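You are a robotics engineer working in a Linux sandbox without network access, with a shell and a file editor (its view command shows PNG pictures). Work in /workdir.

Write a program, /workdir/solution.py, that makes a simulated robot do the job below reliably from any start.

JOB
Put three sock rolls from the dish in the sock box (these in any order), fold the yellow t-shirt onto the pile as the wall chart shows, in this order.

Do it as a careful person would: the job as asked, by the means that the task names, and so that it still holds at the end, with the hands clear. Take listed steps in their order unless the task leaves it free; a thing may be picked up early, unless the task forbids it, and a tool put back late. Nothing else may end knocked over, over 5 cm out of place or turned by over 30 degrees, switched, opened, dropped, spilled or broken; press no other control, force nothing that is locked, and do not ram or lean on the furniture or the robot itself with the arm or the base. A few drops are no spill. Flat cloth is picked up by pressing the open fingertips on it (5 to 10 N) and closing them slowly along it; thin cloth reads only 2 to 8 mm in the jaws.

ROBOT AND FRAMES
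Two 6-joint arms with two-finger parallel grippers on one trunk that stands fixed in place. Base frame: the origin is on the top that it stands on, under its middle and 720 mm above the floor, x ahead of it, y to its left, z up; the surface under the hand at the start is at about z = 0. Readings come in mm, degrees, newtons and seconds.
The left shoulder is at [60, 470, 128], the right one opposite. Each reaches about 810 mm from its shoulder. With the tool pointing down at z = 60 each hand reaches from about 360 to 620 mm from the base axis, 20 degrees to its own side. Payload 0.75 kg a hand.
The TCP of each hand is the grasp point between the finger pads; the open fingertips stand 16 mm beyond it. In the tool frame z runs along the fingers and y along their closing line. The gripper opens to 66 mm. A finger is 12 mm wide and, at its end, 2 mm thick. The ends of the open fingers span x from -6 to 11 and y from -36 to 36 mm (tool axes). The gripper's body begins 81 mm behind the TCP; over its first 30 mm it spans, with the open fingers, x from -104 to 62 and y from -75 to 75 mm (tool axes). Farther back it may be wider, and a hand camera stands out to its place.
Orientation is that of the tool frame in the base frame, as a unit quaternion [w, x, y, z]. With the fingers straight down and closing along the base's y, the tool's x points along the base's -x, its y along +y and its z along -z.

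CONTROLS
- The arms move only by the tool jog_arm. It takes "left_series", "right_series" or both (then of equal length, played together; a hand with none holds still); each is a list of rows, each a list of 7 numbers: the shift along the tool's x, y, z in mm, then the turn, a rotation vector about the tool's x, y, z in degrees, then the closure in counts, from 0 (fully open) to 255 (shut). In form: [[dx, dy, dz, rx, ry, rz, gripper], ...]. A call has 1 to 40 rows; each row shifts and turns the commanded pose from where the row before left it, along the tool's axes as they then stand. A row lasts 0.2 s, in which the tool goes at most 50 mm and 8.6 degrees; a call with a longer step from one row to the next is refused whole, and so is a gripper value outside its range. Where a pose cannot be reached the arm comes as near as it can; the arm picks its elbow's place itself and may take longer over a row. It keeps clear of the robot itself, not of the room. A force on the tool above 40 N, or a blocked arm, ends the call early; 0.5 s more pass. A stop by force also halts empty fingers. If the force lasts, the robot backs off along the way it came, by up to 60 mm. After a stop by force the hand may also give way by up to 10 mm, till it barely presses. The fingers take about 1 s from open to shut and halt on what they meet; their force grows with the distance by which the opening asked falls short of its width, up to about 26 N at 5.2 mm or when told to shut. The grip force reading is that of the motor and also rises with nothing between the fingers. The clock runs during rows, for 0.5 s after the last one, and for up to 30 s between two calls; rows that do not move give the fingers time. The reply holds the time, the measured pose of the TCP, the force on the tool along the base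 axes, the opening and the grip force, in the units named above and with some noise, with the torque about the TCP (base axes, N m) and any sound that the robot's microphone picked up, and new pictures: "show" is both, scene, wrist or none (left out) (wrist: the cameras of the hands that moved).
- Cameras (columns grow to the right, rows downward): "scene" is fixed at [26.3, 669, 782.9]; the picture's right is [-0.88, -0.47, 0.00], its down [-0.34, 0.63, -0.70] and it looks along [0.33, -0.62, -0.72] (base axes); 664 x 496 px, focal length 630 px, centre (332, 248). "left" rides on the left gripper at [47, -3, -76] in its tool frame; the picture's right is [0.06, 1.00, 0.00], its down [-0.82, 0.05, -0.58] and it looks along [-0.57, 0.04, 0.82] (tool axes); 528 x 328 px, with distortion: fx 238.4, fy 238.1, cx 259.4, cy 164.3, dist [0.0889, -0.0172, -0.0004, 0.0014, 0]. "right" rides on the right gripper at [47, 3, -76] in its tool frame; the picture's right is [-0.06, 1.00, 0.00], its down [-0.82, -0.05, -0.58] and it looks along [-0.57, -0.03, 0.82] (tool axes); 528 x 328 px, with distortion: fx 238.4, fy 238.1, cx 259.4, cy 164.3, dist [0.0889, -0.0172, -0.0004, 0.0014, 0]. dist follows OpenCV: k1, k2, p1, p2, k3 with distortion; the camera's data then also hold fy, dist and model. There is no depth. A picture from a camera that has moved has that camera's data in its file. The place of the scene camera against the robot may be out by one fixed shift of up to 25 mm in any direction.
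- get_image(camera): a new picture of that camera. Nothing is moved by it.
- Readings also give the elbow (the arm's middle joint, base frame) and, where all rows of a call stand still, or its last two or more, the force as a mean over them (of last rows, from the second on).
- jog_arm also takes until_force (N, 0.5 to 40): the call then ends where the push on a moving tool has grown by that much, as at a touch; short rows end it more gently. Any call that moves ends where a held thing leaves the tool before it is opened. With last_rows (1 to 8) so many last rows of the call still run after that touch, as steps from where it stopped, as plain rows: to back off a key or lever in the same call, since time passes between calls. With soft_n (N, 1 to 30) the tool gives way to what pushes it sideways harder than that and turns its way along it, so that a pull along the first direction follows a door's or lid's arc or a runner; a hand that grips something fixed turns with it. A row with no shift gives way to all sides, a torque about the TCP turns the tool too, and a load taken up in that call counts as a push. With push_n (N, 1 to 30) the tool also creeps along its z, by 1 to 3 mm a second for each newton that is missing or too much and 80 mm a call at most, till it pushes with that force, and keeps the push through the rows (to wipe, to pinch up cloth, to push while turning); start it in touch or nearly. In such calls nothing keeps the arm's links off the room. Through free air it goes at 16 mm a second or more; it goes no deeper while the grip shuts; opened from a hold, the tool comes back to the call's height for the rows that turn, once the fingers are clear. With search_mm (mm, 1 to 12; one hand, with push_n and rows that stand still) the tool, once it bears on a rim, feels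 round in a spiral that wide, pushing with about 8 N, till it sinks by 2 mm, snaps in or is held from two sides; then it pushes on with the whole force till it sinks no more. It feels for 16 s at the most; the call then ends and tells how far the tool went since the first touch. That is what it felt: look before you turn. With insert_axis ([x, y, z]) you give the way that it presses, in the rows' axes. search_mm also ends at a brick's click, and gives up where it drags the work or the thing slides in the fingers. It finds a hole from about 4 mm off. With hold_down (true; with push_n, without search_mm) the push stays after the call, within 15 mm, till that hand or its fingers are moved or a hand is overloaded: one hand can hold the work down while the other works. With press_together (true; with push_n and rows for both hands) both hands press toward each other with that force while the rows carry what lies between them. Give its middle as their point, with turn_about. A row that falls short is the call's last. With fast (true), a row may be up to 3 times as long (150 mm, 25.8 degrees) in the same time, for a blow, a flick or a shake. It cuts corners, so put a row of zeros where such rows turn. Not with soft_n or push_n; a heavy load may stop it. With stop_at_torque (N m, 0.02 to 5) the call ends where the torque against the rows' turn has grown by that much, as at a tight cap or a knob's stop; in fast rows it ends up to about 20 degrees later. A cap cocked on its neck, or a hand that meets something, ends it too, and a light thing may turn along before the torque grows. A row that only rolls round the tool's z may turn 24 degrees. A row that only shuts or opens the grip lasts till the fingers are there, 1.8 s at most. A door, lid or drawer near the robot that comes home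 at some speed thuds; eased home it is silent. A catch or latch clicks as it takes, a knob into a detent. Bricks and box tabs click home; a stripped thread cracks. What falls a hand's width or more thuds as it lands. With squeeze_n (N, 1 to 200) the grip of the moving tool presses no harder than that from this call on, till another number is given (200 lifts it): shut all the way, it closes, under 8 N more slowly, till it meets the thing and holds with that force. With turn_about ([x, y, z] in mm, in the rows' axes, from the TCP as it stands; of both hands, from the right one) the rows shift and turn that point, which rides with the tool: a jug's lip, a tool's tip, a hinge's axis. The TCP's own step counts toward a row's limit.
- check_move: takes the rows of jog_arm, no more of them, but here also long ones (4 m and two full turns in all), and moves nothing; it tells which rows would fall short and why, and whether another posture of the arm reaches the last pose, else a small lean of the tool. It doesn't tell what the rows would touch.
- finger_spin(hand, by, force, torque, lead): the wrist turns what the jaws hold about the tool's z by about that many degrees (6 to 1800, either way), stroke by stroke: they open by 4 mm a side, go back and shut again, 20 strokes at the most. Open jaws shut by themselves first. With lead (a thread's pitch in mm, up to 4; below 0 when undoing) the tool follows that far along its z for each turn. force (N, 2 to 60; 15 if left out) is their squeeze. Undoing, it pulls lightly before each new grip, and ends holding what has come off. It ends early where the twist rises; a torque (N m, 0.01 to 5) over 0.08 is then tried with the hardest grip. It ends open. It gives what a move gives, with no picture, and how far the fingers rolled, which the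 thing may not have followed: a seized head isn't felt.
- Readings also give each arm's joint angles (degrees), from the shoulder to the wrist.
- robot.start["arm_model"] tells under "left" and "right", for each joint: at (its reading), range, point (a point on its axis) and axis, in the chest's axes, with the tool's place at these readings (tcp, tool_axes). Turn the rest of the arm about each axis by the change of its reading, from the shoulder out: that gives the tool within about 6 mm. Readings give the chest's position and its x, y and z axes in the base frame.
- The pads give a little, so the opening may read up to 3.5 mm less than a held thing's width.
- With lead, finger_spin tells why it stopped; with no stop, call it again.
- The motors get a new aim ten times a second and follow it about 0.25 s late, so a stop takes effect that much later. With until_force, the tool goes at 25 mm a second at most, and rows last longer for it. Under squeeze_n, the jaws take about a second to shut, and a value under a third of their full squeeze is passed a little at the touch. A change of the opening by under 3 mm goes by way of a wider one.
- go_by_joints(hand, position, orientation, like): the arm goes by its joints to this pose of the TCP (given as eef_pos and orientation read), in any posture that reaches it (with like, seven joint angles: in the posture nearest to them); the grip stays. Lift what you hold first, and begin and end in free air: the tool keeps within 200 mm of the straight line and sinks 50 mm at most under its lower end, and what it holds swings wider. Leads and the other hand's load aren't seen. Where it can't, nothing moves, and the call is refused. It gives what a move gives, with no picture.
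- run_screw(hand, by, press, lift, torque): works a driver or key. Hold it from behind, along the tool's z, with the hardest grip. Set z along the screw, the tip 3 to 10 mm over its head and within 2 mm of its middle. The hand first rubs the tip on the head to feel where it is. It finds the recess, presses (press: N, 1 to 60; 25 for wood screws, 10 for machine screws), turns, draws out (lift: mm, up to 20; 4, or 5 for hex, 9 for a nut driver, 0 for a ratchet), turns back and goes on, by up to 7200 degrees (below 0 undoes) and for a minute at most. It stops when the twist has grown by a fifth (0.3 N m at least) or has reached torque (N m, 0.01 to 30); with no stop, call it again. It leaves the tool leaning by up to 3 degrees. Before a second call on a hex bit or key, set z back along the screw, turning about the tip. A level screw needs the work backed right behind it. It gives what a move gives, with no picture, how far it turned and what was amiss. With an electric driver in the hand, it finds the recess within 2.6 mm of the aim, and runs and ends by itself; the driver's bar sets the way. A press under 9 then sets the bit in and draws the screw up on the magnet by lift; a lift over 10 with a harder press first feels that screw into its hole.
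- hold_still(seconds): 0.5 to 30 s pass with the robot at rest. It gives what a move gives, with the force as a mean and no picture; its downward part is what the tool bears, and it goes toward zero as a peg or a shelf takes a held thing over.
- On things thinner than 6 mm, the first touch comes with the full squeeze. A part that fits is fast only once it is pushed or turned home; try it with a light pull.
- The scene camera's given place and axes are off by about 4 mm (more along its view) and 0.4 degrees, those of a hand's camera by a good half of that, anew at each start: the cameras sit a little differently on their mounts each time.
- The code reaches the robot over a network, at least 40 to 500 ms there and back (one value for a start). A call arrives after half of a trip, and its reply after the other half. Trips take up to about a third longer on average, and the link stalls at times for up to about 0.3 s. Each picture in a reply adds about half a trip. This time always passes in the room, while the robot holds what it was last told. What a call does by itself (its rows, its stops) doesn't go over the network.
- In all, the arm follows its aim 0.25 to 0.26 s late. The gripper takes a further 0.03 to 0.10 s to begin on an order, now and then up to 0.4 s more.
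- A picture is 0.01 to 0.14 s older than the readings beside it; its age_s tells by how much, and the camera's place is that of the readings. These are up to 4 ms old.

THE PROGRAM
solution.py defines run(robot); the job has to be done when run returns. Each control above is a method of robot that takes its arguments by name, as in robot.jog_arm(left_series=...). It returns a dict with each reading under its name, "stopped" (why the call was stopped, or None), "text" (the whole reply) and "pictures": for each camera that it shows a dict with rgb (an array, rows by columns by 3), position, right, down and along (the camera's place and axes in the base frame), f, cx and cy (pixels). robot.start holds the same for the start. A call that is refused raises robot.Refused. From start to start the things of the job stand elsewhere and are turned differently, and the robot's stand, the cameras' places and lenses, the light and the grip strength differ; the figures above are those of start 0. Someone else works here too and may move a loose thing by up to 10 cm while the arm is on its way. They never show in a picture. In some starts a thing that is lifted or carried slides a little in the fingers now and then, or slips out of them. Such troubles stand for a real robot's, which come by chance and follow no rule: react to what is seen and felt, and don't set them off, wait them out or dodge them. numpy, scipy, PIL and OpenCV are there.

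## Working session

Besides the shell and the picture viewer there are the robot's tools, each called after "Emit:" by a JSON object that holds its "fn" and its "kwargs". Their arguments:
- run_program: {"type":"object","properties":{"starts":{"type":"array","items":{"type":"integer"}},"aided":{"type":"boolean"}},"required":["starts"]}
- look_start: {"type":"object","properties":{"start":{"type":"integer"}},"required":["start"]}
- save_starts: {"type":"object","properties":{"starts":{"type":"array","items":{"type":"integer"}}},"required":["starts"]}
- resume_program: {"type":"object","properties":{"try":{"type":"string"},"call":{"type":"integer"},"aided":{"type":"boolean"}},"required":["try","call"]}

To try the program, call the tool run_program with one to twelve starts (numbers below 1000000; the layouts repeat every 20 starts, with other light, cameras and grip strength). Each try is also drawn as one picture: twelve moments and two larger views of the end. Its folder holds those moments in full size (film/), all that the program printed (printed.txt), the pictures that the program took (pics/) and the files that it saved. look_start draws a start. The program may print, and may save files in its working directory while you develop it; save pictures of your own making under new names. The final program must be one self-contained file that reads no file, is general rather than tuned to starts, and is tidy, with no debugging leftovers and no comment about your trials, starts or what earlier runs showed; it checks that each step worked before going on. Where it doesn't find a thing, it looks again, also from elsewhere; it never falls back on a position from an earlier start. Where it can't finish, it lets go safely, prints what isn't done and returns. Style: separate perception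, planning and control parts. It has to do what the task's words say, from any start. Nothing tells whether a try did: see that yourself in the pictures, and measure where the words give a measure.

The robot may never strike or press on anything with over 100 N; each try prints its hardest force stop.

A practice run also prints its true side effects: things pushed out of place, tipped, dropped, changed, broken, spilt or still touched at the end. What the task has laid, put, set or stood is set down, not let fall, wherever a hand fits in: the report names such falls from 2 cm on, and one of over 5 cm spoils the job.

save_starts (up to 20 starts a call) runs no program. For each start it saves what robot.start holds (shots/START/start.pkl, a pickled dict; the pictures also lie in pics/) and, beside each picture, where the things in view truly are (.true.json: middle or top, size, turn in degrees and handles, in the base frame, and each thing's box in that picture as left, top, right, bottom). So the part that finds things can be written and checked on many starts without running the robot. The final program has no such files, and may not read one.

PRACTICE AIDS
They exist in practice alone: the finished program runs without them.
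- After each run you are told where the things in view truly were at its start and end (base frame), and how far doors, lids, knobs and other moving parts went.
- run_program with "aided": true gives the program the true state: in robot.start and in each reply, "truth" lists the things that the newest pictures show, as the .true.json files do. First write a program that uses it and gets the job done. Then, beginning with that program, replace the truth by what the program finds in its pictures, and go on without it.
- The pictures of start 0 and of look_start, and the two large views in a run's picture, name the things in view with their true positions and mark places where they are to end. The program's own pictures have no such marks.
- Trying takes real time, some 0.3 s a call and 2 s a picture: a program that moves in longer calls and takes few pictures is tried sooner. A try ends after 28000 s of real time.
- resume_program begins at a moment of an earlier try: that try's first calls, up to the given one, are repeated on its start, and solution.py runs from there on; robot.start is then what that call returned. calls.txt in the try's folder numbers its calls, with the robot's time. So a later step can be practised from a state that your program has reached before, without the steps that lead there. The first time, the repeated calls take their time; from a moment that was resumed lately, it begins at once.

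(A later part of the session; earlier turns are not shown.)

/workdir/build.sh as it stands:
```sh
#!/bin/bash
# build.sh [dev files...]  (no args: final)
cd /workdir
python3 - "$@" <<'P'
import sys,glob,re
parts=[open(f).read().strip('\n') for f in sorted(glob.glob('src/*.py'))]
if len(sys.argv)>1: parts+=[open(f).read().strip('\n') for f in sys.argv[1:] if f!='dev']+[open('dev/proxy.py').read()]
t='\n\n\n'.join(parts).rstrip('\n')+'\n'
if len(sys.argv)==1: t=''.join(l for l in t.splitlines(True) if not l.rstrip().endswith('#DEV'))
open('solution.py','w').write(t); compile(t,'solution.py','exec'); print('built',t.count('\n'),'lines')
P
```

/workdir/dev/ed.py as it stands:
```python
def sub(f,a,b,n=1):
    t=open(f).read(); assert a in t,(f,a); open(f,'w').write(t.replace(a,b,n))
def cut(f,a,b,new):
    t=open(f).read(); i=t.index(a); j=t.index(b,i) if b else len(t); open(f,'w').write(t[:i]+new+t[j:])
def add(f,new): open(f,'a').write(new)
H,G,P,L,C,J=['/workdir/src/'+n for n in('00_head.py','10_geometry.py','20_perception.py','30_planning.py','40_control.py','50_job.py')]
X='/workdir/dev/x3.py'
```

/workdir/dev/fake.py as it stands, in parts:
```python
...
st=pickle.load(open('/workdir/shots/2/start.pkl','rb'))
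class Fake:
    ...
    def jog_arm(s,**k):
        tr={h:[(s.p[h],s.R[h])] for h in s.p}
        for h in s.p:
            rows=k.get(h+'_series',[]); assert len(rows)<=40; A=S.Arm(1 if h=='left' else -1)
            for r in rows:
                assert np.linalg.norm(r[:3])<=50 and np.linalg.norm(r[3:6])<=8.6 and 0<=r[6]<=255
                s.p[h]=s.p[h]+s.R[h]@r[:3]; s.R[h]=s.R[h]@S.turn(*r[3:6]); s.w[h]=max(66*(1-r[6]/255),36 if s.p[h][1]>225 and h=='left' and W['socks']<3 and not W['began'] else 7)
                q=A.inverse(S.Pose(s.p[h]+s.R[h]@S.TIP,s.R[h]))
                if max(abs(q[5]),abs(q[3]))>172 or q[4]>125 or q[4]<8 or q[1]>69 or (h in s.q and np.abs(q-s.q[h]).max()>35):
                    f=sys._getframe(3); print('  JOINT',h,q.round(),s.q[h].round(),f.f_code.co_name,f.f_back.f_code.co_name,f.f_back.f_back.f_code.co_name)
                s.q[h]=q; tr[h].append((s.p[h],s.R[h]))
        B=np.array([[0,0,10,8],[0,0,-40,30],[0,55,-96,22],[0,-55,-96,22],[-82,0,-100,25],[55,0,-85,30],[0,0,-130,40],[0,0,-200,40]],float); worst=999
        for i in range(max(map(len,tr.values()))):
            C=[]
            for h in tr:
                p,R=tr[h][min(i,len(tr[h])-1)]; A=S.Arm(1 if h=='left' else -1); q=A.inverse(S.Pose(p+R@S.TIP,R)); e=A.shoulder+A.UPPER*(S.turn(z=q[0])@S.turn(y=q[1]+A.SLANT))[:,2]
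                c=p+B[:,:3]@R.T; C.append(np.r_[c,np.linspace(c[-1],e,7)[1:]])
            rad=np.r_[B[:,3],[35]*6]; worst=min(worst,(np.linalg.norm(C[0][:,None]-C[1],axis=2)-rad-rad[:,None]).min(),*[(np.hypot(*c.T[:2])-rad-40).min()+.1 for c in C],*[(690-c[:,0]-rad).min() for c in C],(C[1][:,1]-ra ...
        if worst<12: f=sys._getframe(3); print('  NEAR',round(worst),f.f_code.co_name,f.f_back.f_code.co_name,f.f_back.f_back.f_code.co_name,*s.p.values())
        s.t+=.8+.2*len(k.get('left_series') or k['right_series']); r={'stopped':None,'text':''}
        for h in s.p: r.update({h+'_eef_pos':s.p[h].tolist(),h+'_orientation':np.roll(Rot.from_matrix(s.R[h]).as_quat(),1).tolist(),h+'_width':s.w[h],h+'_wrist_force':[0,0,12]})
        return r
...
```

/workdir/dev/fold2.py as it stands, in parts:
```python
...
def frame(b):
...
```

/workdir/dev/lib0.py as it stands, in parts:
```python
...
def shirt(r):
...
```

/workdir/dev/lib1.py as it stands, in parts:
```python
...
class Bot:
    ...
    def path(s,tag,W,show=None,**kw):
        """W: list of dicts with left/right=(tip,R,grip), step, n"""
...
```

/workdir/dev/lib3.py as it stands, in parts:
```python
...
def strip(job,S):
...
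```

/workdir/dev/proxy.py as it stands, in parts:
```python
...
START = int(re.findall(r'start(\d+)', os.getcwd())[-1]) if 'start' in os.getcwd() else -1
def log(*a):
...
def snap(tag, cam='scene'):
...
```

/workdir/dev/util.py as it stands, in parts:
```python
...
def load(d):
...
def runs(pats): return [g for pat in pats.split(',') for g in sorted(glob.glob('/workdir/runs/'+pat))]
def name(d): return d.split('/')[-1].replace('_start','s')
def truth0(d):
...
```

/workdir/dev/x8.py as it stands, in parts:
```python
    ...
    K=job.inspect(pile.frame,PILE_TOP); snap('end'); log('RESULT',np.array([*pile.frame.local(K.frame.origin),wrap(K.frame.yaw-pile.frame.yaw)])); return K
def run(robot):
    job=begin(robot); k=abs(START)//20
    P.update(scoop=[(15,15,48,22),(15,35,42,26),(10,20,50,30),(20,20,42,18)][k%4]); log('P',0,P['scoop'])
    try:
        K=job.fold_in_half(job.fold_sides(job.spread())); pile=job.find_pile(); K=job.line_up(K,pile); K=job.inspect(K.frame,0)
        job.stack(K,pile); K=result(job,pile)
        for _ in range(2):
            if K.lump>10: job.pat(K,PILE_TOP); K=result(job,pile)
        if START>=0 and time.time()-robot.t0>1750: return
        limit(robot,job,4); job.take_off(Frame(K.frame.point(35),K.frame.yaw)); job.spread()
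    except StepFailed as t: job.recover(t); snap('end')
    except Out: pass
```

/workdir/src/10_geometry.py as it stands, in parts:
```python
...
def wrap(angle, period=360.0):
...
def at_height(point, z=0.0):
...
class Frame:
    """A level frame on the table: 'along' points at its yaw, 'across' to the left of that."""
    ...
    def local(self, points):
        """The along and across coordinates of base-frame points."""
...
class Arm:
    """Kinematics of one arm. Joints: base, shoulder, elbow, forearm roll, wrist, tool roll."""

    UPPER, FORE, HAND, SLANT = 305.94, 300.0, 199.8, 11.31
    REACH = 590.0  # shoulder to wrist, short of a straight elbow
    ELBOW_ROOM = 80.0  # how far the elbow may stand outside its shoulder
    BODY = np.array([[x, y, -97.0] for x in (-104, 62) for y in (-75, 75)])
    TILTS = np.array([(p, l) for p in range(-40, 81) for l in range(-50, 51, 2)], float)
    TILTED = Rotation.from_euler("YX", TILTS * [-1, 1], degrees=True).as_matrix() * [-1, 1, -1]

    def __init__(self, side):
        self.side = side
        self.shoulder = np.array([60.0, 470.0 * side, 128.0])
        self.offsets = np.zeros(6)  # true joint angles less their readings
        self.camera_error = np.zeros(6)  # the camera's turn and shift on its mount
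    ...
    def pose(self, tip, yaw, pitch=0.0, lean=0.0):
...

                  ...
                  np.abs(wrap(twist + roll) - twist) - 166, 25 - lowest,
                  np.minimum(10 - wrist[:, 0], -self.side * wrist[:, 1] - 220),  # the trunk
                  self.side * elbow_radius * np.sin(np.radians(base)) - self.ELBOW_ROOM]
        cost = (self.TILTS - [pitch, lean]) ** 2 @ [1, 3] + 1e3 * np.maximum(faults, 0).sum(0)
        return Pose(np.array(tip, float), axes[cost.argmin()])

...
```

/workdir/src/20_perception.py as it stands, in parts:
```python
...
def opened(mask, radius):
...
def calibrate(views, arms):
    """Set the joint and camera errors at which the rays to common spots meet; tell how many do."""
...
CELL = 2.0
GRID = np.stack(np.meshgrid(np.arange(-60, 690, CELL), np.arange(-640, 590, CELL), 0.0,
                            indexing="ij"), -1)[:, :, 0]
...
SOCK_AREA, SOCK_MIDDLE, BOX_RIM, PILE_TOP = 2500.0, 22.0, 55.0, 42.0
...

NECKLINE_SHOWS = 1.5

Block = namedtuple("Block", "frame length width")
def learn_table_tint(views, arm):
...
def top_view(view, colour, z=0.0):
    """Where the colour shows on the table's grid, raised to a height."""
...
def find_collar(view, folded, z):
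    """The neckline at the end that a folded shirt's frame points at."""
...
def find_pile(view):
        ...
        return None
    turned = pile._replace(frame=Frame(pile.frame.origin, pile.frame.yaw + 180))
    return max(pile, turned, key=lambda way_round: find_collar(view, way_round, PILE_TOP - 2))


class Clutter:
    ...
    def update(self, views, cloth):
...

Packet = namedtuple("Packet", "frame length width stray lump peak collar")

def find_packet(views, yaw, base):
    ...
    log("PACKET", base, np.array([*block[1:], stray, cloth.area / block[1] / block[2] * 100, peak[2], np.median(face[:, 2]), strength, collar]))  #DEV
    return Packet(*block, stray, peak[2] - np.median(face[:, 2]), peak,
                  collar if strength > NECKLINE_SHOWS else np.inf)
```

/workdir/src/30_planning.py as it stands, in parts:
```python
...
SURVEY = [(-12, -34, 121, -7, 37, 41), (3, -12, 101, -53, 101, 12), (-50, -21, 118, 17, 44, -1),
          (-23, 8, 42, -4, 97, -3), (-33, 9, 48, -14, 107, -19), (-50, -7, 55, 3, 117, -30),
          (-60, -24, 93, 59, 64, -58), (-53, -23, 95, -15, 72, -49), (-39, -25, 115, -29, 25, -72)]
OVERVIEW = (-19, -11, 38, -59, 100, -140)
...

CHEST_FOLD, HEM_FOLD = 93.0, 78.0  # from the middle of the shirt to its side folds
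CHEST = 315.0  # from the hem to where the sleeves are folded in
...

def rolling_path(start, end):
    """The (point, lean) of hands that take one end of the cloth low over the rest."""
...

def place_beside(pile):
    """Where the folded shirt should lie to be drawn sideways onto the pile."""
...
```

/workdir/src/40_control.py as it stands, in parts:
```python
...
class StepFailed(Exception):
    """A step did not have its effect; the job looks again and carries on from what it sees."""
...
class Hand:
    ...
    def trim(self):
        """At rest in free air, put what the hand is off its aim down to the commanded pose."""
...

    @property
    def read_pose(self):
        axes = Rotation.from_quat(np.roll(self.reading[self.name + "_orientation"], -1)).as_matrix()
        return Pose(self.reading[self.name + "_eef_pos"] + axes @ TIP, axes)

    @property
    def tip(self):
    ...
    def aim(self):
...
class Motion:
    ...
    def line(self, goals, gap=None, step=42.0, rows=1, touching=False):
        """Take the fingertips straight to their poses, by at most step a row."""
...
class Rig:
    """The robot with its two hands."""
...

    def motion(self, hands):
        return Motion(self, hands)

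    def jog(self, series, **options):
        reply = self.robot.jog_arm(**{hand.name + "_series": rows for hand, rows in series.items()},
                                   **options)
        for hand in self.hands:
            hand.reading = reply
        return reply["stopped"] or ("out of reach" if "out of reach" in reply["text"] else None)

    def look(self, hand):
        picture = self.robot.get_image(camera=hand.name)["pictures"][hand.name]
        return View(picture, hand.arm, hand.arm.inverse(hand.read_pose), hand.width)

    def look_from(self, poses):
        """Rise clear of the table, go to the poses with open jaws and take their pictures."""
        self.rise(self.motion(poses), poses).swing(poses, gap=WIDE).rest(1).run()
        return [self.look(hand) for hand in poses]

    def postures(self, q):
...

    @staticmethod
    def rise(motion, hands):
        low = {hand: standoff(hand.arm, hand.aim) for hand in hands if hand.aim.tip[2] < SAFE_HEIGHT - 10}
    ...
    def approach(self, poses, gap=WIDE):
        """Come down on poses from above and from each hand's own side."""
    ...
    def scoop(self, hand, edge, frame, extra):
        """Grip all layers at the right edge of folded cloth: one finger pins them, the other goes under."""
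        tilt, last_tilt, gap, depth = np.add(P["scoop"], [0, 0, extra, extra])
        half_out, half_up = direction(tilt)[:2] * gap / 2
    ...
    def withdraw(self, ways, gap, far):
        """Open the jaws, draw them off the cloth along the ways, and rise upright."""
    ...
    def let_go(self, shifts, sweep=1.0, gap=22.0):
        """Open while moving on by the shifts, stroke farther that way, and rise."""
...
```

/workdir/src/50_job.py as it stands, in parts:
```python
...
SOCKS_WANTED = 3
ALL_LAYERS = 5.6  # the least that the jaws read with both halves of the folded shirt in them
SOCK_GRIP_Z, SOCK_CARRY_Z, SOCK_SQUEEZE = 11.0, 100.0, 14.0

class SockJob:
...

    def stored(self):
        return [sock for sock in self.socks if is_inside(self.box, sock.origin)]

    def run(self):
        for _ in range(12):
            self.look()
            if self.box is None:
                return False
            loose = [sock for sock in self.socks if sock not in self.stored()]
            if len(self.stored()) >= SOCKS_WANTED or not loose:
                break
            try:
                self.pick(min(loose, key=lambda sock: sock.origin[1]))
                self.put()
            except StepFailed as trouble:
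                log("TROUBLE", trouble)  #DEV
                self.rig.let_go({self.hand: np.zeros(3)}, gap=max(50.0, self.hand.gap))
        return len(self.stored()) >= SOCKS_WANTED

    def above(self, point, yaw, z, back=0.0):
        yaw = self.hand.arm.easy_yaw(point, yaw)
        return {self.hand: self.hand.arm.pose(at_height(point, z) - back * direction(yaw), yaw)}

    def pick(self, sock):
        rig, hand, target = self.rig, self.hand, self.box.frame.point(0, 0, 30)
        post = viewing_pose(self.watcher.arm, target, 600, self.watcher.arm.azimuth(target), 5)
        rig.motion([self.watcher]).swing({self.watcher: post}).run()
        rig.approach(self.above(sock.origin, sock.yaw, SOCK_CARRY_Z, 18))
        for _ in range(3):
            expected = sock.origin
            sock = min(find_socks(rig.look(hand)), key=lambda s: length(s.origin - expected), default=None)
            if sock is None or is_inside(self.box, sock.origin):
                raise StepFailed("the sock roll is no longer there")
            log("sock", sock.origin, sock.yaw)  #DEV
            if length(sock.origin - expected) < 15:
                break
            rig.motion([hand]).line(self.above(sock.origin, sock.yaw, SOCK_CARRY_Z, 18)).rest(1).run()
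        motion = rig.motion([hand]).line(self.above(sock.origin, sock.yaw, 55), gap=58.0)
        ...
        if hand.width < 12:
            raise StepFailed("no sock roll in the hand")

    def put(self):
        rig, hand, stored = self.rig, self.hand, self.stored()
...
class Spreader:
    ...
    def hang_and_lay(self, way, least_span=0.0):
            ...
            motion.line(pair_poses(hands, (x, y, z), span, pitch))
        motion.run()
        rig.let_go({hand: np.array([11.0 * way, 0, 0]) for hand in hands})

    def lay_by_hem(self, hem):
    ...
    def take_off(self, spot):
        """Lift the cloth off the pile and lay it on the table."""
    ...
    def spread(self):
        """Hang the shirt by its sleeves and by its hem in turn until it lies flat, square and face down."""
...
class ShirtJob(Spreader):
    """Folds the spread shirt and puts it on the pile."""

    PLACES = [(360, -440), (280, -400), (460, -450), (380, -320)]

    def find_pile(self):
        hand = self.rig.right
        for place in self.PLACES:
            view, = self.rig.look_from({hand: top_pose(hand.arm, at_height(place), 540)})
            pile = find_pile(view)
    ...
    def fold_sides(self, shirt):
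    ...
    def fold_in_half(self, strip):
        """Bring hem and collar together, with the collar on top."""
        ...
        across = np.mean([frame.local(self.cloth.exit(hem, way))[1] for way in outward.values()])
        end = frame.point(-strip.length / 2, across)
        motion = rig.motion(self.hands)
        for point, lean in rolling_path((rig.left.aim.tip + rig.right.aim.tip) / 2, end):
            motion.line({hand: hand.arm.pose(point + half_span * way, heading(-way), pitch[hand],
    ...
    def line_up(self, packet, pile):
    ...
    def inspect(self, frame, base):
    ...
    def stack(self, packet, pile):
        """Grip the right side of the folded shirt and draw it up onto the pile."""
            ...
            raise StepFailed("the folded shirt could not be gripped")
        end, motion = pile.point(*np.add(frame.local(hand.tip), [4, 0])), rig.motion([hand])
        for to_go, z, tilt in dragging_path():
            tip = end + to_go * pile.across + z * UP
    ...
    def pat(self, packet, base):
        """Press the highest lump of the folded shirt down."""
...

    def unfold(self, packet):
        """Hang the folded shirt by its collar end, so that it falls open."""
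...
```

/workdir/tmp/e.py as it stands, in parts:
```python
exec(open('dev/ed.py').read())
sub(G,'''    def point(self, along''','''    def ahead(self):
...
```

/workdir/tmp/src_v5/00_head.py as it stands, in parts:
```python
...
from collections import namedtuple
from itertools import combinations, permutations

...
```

View /workdir/tmp/m.png

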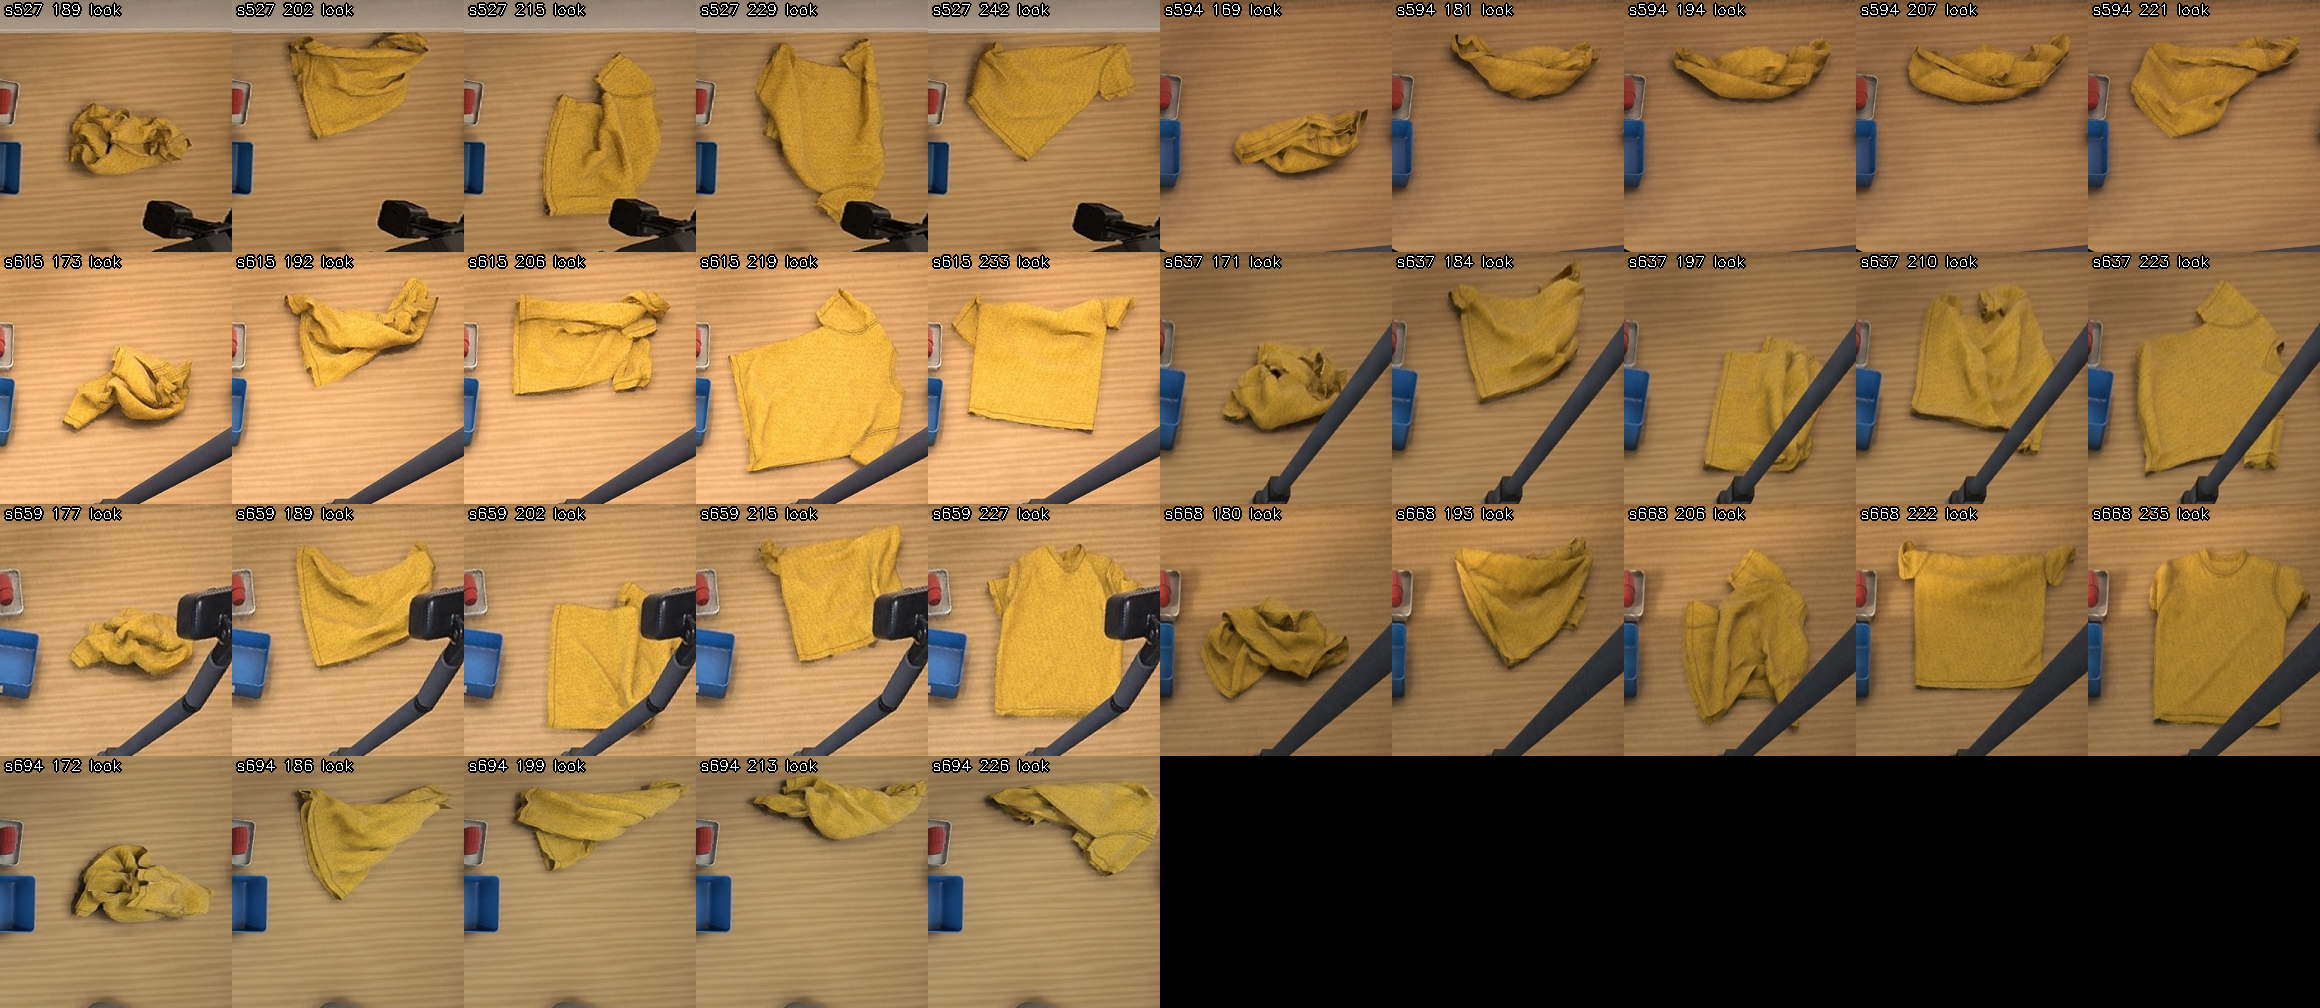

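```bash
cd /workdir && for s in 482 548; do grep -A7 "fold_in_half.take r1 " runs/021_start$s/log.txt | cut -c1-200; done; python3 - <<'E'
import sys; sys.path.insert(0,'dev')
from util import *
import re
for d in runs('021_start482,021_start548'):
    for r in load(d):
        if 'out of reach' in r.get('text','') and not r['pictures']: print(r['n'],r['stopped'],r['text'][:600]); print()
E
```

```text
112 fold_in_half.take r1 t201.9 real1356  | l [522  12  20] e[ 0 -3  6] F[ 5 -4 -2] w3.3 | r [ 517 -119   15] e[0 1 1] F[ 1  1 -4] w4.0
GRIP [3.3, 4.0]
113 fold_in_half r15 t205.8 real1400  | l [133 -34  45] e[10  0 13] F[ 0 -1  1] w3.3 | r [ 143 -167   31] e[ 2  2 -1] F[1 2 4] w4.0
TROUBLE out of reach
114 recover r2 t207.0 real1413  | l [131 -32  37] e[-2  3 -3] F[-1  5 -1] w3.3 | r [ 143 -170   27] e[ 0 -2 -4] F[-2 -2  0] w4.0
115 recover.let_go r7 t209.3 real1433  | l [130 -32 107] e[-3  2 -3] F[-1  0 -3] w21.8 | r [ 143 -172   95] e[ 0 -4 -6] F[ 0 -1 -6] w21.4
116 snap end  
    truth [[108, -149, 8], [114, -50, 17], [236, -50, 20], [205, -134, 5], [100, -84, 11]] top 40.0 c [207.0, -90.0, 14.0]
113 None time_s: 205.8
left_eef_pos: [122.1, -28.3, 57.6]
left_orientation: [0.287, 0.633, 0.712, -0.097]
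left_wrist_force: [-0.4, -0.8, 1.3]
left_ft_torque: [0.03, -0.05, 0.06]
left_width: 3.3
left_gripper_force: 9.6
left_joint angles: [89.3, 18.7, 0.0, 106.4, -36.6, 28.0, 34.5]
left_elbow: [62.0, 317.1, 393.0]
left hand out of reach, approached as far as the arm can: row 15 (row 15: the arm would meet the robot's body; short by 15.0 mm and 1.0 degrees)
right_eef_pos: [137.6, -175.9, 43.9]
right_orientation: [-0.216, 0.723, -0.65, -0.086]
right_wrist_force: [0.8, 2.5, 4.4]
right_ft_torque: [-0.12, 0.0

116 None time_s: 214.3
left_eef_pos: [120.5, -18.3, 52.1]
left_orientation: [0.26, 0.617, 0.735, -0.11]
left_wrist_force: [0.6, -2.4, 2.8]
left_ft_torque: [0.11, -0.02, 0.07]
left_width: 4.4
left_gripper_force: 24.9
left_joint angles: [88.4, 17.8, 0.0, 107.9, -30.3, 27.4, 32.1]
left_elbow: [64.0, 321.1, 394.9]
left hand out of reach, approached as far as the arm can: row 15 (row 15: the arm would meet the robot's body; short by 4.0 mm and 0.0 degrees)
right_eef_pos: [152.1, -164.2, 43.0]
right_orientation: [-0.214, 0.735, -0.641, -0.063]
right_wrist_force: [0.5, 1.5, 3.0]
right_ft_torque: [-0.09, 0.04,
```

```bash
cd /workdir && python3 - <<'E'
import sys; sys.path.insert(0,'dev')
from util import *
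import re
for d in runs('021*'):
    l=[x.strip() for x in open(d+'/log.txt') if x.startswith('pile')]
    T=[t for t in truth0(d) if 'folded' in t['name']]
    print(name(d),[re.sub(r'np.float64|(?<=\.\d)\d+','',x) for x in l],[(t['centre'][:2],t['yaw']+90) for t in T])
E
cat dev/util.py | head -70
```

```text
021s482 [] [([282.0, -434.0], -3.0), ([287.0, -448.0], -7.0)]
021s505 ['pile [ 379.5 -434.9    0. ] 1.0 ((215.5), (180.7))'] [([374.0, -440.0], -1.0), ([384.0, -450.0], -4.0)]
021s527 ['pile [ 377.1 -447.5    0. ] -11.9 ((213.7), (179.0))'] [([382.0, -448.0], -12.0), ([390.0, -461.0], -15.0)]
021s548 [] [([397.0, -453.0], -23.0), ([402.0, -460.0], -26.0)]
021s570 ['pile [ 349.3 -446.3    0. ] 18.1 ((217.2), (182.8))'] [([352.0, -449.0], 19.0), ([365.0, -450.0], 16.0)]
021s594 ['pile [ 401.8 -434.3    0. ] -29.9 ((216.4), (180.0))'] [([402.0, -434.0], -31.0), ([405.0, -442.0], -33.0)]
021s615 ['pile [ 294.4 -444.9    0. ] 23.4 ((214.8), (178.7))'] [([295.0, -441.0], 22.0), ([308.0, -444.0], 20.0)]
021s637 ['pile [ 402.  -455.1    0. ] -15.4 ((214.7), (181.2))'] [([410.0, -452.0], -15.0), ([417.0, -463.0], -18.0)]
021s659 ['pile [ 403.5 -438.2    0. ] 19.3 ((214.9), (180.1))'] [([405.0, -439.0], 19.0), ([419.0, -440.0], 16.0)]
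021s668 ['pile [ 401.7 -445.3    0. ] -21.3 ((215.8), (180.5))'] [([397.0, -453.0], -23.0), ([402.0, -460.0], -26.0)]
021s694 ['pile [ 399.  -434.6    0. ] -30.3 ((216.2), (179.4))'] [([402.0, -434.0], -31.0), ([405.0, -442.0], -33.0)]
021s719 ['pile [ 401.5 -439.8    0. ] 18.3 ((214.2), (180.2))'] [([405.0, -439.0], 19.0), ([419.0, -440.0], 16.0)]
import pickle,numpy as np,cv2,glob,re,json,sys
sys.path.insert(0,'/workdir')
from scipy.spatial.transform import Rotation as Rot
np.set_printoptions(precision=1,suppress=True,linewidth=220)
class Pic(dict):
    def __getitem__(s,k):
        v=dict.__getitem__(s,k)
        return cv2.imdecode(v,1) if k=='rgb' and v.ndim<3 else v
def load(d):
    L=[]
    with open(d+'/log.pkl','rb') as f:
        while True:
            try: L.append(pickle.load(f))
            except Exception: break
    for r in L: r['pictures']={c:Pic(p) for c,p in (r.get('pictures') or {}).items()}
    return L
def runs(pats): return [g for pat in pats.split(',') for g in sorted(glob.glob('/workdir/runs/'+pat))]
def name(d): return d.split('/')[-1].replace('_start','s')
def truth0(d):
    s=int(d.split('start')[-1])%20; T={}
    for f in glob.glob(f'/workdir/shots/{s}/pics/*.true.json'):
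        for t in json.load(open(f))['things']: T[(t['name'],str(t.get('centre')))]=t
    return list(T.values())
def q2R(q): return Rot.from_quat([q[1],q[2],q[3],q[0]]).as_matrix()
def camR(p): return np.array([p['right'],p['down'],p['along']]).T
def D(p): return np.array(p.get('dist',np.zeros(5)),float)
def project(p,P):
    c=(np.asarray(P,float)-p['position'])@camR(p); z=np.maximum(c[...,2],1e-3); x=c[...,0]/z; y=c[...,1]/z
    k1,k2,p1,p2,k3=D(p); r2=np.minimum(x*x+y*y,3); g=1+k1*r2+k2*r2*r2
    xd=x*g+2*p1*x*y+p2*(r2+2*x*x); yd=y*g+p1*(r2+2*y*y)+2*p2*x*y
    uv=np.stack([xd*p['f']+p['cx'],yd*p.get('fy',p['f'])+p['cy']],-1); uv[(c[...,2]<1)|(r2>=3)]=-1e4
    return uv
def top(p,x0=-50,x1=750,y0=-650,y1=650,res=2,z=0):
    X,Y=np.meshgrid(np.arange(x1,x0,-res),np.arange(y1,y0,-res),indexing='ij')
    uv=project(p,np.stack([X,Y,X*0+z],-1)).astype(np.float32)
    return cv2.remap(p['rgb'][...,::-1],uv[...,0],uv[...,1],cv2.INTER_CUBIC)
def view(S,r,h,arm=None):
    hand=S.Hand(h,1 if h=='left' else -1,r)
    if arm is None: arm=hand.arm; arm.offsets=r.get('offsets',{}).get(h,np.zeros(6))
    return S.View(r['pictures'][h],arm,hand.joints,hand.width)
def fixed(r,h):
    """picture with calibrated camera place"""
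    from kin import fk,ik
    p=Pic(r['pictures'][h])
    if h=='scene' or 'offsets' not in r: return p
    q=ik(h,np.array(r[h+'_eef_pos']),q2R(r[h+'_orientation'])); P0,R0=fk(h,q); P1,R1=fk(h,q+r['offsets'][h]); M=R1@R0.T
    p['position']=P1+M@(p['position']-P0)
    for k in('right','down','along'): p[k]=M@p[k]
    return p
def arms_of(S,d):
    st=pickle.load(open(d+'/state.pkl','rb')); A={}
    for h,s,v in zip(('left','right'),(1,-1),st['arms']):
        a=A[h]=S.Arm(s); a.offsets,a.camera_error,a.table_tint=v[:6],v[6:12],v[12:]
    return A
def looks(S,d):
    """(n, [left,right] views, truth) for each overview look"""
    L=load(d); A=arms_of(S,d)
    for i,r in enumerate(L):
        if re.match('snap look',r['tag']) and 'left' in L[i-2]['pictures'] and 'right' in L[i-1]['pictures']:
            T=[t for q in L[i-2:i+1] for t in q.get('truth') or [] if 'yellow' in t['name']]
            yield r['n'],[view(S,L[i-2],'left',A['left']),view(S,L[i-1],'right',A['right'])],T and T[-1],r['tag']
```

```bash
cd /workdir && cp -r src tmp/src_v6 && python3 - <<'E'
exec(open('dev/ed.py').read())
sub(H,"from itertools","from contextlib import suppress\nfrom itertools")
sub(G,"""                  np.minimum(10 - wrist[:, 0], -self.side * wrist[:, 1] - 220),  # the trunk
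""","""                  np.minimum(10 - wrist[:, 0], -self.side * wrist[:, 1] - 220),
                  self.TRUNK_ROOM - np.hypot(*(wrist + self.shoulder).T[:2]),
""")
sub(G,"    BODY = np","    TRUNK_ROOM = 128.0  # what the wrist keeps from the trunk's axis\n    BODY = np")
sub(P,"NECKLINE_SHOWS = 1.5","NECKLINE_SHOWS = 1.1\nPILE_ROUNDING = 1.05  # how much larger a shirt of the pile is than its rounded top looks")
sub(P,"""    turned = pile._replace(frame=Frame(pile.frame.origin, pile.frame.yaw + 180))
    return max(pile, turned, key=lambda way_round: find_collar(view, way_round, PILE_TOP - 2))
""","""    size = np.multiply(pile[1:], PILE_ROUNDING)
    ways_round = [Block(Frame(pile.frame.origin, pile.frame.yaw + angle), *size) for angle in (0, 180)]
    return max(ways_round, key=lambda block: find_collar(view, block, PILE_TOP - 2))
""")
sub(P,'"frame length width stray lump peak collar")','"frame length width stray lump peak collar bare")')
sub(P,"""    return Packet(*block, stray, peak[2] - np.median(face[:, 2]), peak,
                  collar if strength > NECKLINE_SHOWS else np.inf)""","""    pink = GRID[opened(top_view(views[-1], "pink", base) > 0, 1)]
    bare = (np.linalg.norm(pink - cloth.centre, axis=1) < 220).sum() * CELL ** 2
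    return Packet(*block, stray, peak[2] - np.median(face[:, 2]), peak,
                  collar if strength > NECKLINE_SHOWS else np.inf, bare)""")
sub(L,"93.0, 78.0","92.0, 79.0")
cut(L,"def rolling_path","def place_beside",'''def rolling_path(hold, hem, along):
    """The (point, lean) of hands that draw the cloth away from the trunk, then roll its end over the hem.

    They rise late and come down steeply, since a flat pull would drag the lower half along.
    """
    peak, over = P["roll"]
    shift = along * np.clip(min(190 - hem[0], 585 - hold[0]), 0, 60)
    start, end = hold + shift, hem + shift - over * along
    return [(at_height(start + share * (end - start), z), lean) for share, z, lean in
            ((0, 22, 6), (0.06, 55, 4), (0.2, 90, 4), (0.5, 112, 8), (0.8, peak, 10), (1 - 0.09 * (peak / 135) ** 2.6, peak, 11),
             (0.97, 92, 12), (0.995, 60, 12), (1, 30, 12))]


''')
add(L,'''

def flaws_of(packet, pile):
    """What keeps a folded shirt from being neat and of the pile's size."""
    flaws = {"its length is off": abs(packet.length - pile.length) > 18,
             "its width is off": abs(packet.width - pile.width) > 20,
             "something sticks out": packet.stray > 18,
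             "its collar is not in the middle on top": abs(packet.collar) > 22}
    return [flaw for flaw, found in flaws.items() if found]


def flaws_on_pile(packet, pile):
    """The same, and what keeps it from lying smooth and flush on the pile."""
    shift = np.abs(pile.frame.local(packet.frame.origin))
    edges = shift + np.abs([packet.length - pile.length, packet.width - pile.width]) / 2
    flaws = {"it is not smooth": packet.lump > 18,
             "it lies askew": abs(wrap(packet.frame.yaw - pile.frame.yaw)) > 11,
             "it is off the pile's edges": edges.max() > 20 or packet.bare > 6000}
    return flaws_of(packet, pile) + [flaw for flaw, found in flaws.items() if found]
''')
cut(C,"    def jog(self","    def look(self, hand)",'''    def jog(self, series, **options):
        """Run rows, and tell why if they did not get through."""
        rows = {hand.name + "_series": rows for hand, rows in series.items()}
        try:
            reply = self.robot.jog_arm(**rows, **options)
        except self.robot.Refused as refusal:
            return f"refused: {refusal}"
        for hand in self.hands:
            hand.reading = reply
            if f"{hand.name} hand out of reach" in reply["text"]:
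                hand.trim()
        shortfall = max(map(float, re.findall(r"short by ([\\d.]+) mm", reply["text"])), default=0)
        if shortfall: log("SHORT", shortfall)  #DEV
        return reply["stopped"] or ("out of reach" if shortfall > 25 else None)

''')
sub(C,"    def motion(self, hands):",'''    @property
    def time(self):
        return self.left.reading["time_s"]

    def motion(self, hands):''')
sub(C,"    @staticmethod\n    def rise",'''    def survey(self):
        """Look round the room, and learn from it where the hands and their cameras truly are."""
        arms, views = [hand.arm for hand in self.hands], []
        for change in (0, 3):
            for q in SURVEY + [OVERVIEW]:
                with suppress(StepFailed):
                    views += self.look_from(self.postures(np.add(q, change)))
            agreeing = calibrate(views, arms)
            log("calib", agreeing, *[np.r_[a.offsets, a.camera_error] for a in arms])  #DEV
            if agreeing > 1200:
                break
        for arm in arms:
            learn_table_tint(views, arm)
        save_state(arms)  #DEV

    @staticmethod
    def rise''')
sub(C,'tilt, last_tilt, gap, depth = np.add(P["scoop"], [0, 0, extra, extra])','tilt, last_tilt, gap, depth = 15, 35, 42 + extra, 25 + extra')
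cut(J,"    def run(self):","    def above(",'''    def loose(self):
        return [sock for sock in self.socks if sock not in self.stored()]

    def run(self):
        for _ in range(12):
            sock = None
            try:
                self.look()
                if len(self.stored()) >= SOCKS_WANTED:
                    return
                if not self.loose():
                    print(f"No sock roll is left outside, but only {len(self.stored())} show in the box.")
                    return
                sock = min(self.loose(), key=lambda sock: sock.origin[1])
                sock = self.pick(sock)
                self.put()
            except StepFailed:
                log("TROUBLE", sys.exc_info()[1])  #DEV
                self.recover(sock)
        raise StepFailed("a sock roll is still outside the box" if self.box else "the box is not to be seen")

    def recover(self, sock):
        """After a failed step, set what is still held back where it lay and free the hand."""
        rig, hand = self.rig, self.hand
        with suppress(StepFailed):
            if sock and hand.holds:
                rig.approach(self.above(sock.origin, sock.yaw, SOCK_CARRY_Z), gap=0.0)
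                rig.motion([hand]).line(self.above(sock.origin, sock.yaw, SOCK_GRIP_Z), step=18).run()
        with suppress(StepFailed):
            if hand.tip[2] < 2 * SOCK_CARRY_Z:
                rig.let_go({hand: np.zeros(3)}, gap=max(50.0, hand.gap))

''')
sub(J,"""                break

    def stored""","""                break
        if self.box is None:
            raise StepFailed("the box is not to be seen")

    def stored""")
sub(J,"""            raise StepFailed("no sock roll in the hand")
""","""            raise StepFailed("no sock roll in the hand")
        return sock
""")
sub(J,"""        end = frame.point(-strip.length / 2, across)
        motion = rig.motion(self.hands)
        for point, lean in rolling_path((rig.left.aim.tip + rig.right.aim.tip) / 2, end):""","""        hold, motion = (rig.left.aim.tip + rig.right.aim.tip) / 2, rig.motion(self.hands)
        for point, lean in rolling_path(hold, frame.point(-strip.length / 2, across), frame.along):""")
sub(J,"""        motion.run()
        rig.withdraw(dict.fromkeys(self.hands, -frame.along), 30, 38)""","""        motion.run()
        snap("rolled")  #DEV
        rig.withdraw(dict.fromkeys(self.hands, -frame.along), 30, 38)""")
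sub(J,"""        end, motion = pile.point(*np.add(frame.local(hand.tip), [4, 0])), rig.motion([hand])
""","""        pile = Frame(pile.origin, pile.yaw - DRAG_SKEW)
        end, motion = pile.point(*frame.local(hand.tip)), rig.motion([hand])
""")
sub(J,"SOCK_GRIP_Z, SOCK_CARRY_Z","DRAG_SKEW = 3.0  # how far the folded shirt turns to the left as it is drawn onto the pile\nLAST_FRESH_START = 1500.0  # seconds after which a folded shirt is no longer opened again\nSOCK_GRIP_Z, SOCK_CARRY_Z")
sub(J,"    def find_pile(self):",'''    def run(self):
        """Fold and stack the shirt, afresh for as long as it is not neat and there is time."""
        while True:
            try:
                flaws = self.fold_and_stack()
            except StepFailed as trouble:
                flaws = [str(trouble)]
                self.recover(trouble)
            log("FLAWS", flaws)  #DEV
            if not flaws:
                return
            if self.out_of_time:
                raise StepFailed(", ".join(flaws))
            self.out_of_time = self.rig.time > LAST_FRESH_START

    def fold_and_stack(self):
        """Go through the chart once and tell the flaws; a flawed shirt is opened again if there is time."""
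        folded = self.fold_in_half(self.fold_sides(self.spread()))
        folded = self.line_up(folded, self.find_pile())
        packet, pile = self.inspect(folded.frame, 0), self.find_pile()
        flaws = flaws_of(packet, pile)
        if flaws and not self.out_of_time:
            self.unfold(packet)
            return flaws
        self.stack(packet, pile)
        packet = self.smooth(pile.frame, PILE_TOP)
        log("RESULT", np.array([*pile.frame.local(packet.frame.origin), wrap(packet.frame.yaw - pile.frame.yaw), packet.bare]))  #DEV
        snap("end")  #DEV
        flaws = flaws_on_pile(packet, pile)
        if flaws and not self.out_of_time:
            self.take_off(Frame(packet.frame.point(35), packet.frame.yaw))
        return flaws

    def find_pile(self):''')
sub(J,"""(380, -320)]
""","""(380, -320)]

    def __init__(self, rig):
        super().__init__(rig)
        self.out_of_time = False
""")
sub(J,"    def unfold(self",'''    def smooth(self, frame, base):
        """Pat the folded shirt until it is even, and tell how it lies then."""
        packet = self.inspect(frame, base)
        for _ in range(4):
            if packet.lump <= 10:
                break
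            self.pat(packet, base)
            packet = self.inspect(frame, base)
        return packet

    def unfold(self''')
add(J,'''

def run(robot):
    rig = Rig(robot)
    steps = {"putting the sock rolls in the box": SockJob, "folding the t-shirt onto the pile": ShirtJob}
    undone = list(steps)
    try:
        rig.survey()
        for step, job in steps.items():
            job(rig).run()
            undone.remove(step)
    except StepFailed as trouble:
        print(f"Not done: {'; '.join(undone)} ({trouble}).")
''')
sub('dev/fake.py',"r={'stopped':None,'text':''}","r={'stopped':None,'text':'','time_s':s.t}")
E
cat > dev/res.py <<'E'
P=dict(roll=(140,20))
def cheat_face(job,shirt):
    if START<0: return True
    S=job.rig.robot.truth.get('small yellow t-shirt')
    if S: c=np.array(S['own_corners']); log('FACEDOWN',np.cross(S['neck']-c[0],c[1]-c[0])[2]>0,*shirt.origin[:2].round(1),round(shirt.yaw,1))
def save_state(arms):
    if START>=0: pickle.dump({'arms':[np.r_[a.offsets,a.camera_error,a.table_tint] for a in arms]},open('state.pkl','wb'))
def restore(robot,src):
    rig=Rig(robot); st=pickle.load(open('/workdir/runs/'+src+'/state.pkl','rb'))
    if START>=0: pickle.dump(st,open('state.pkl','wb'))
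    for h,v in zip(rig.hands,st['arms']): h.arm.offsets,h.arm.camera_error,h.arm.table_tint=v[:6],v[6:12],v[12:]
    return ShirtJob(rig)
class Out(Exception): pass
def limit(robot,job,n):
    _l=job.look; c=[0]
    def look():
        _l(); c[0]+=1
        if START<0 or c[0]>n: raise Out()
    job.look=look
E
cat > dev/x9.py <<'E'
def run(robot):
    k=abs(START)//20; P.update(roll=[(120,22),(140,14),(140,28),(158,20)][k%4]); log('P',0,P['roll'])
    rig=Rig(robot); rig.survey(); job=ShirtJob(rig); job.out_of_time=True
    if START>=0: limit(robot,job,9)
    try: job.run()
    except (StepFailed,Out) as t: print(t)
E
./build.sh dev/res.py dev/x9.py && python3 dev/fake.py
```

```text
built 1815 lines
it is off the pile's edges
0 piled sim 334.1999999999999 cpu 2.7342369556427
its length is off, it is off the pile's edges
1 piled sim 421.40000000000003 cpu 3.655764579772949
it is off the pile's edges
2 piled sim 344.20000000000005 cpu 2.753817558288574
it is off the pile's edges
3 piled sim 436.19999999999993 cpu 3.742511034011841
```

```bash
cd /workdir && sed -i 's/^LAST_FRESH_START = 1500.0  # .*/LAST_FRESH_START = 1000.0  # a fold begun after so many seconds is the last/' src/50_job.py && ./build.sh dev/res.py dev/x9.py
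```

```text
built 1815 lines
```

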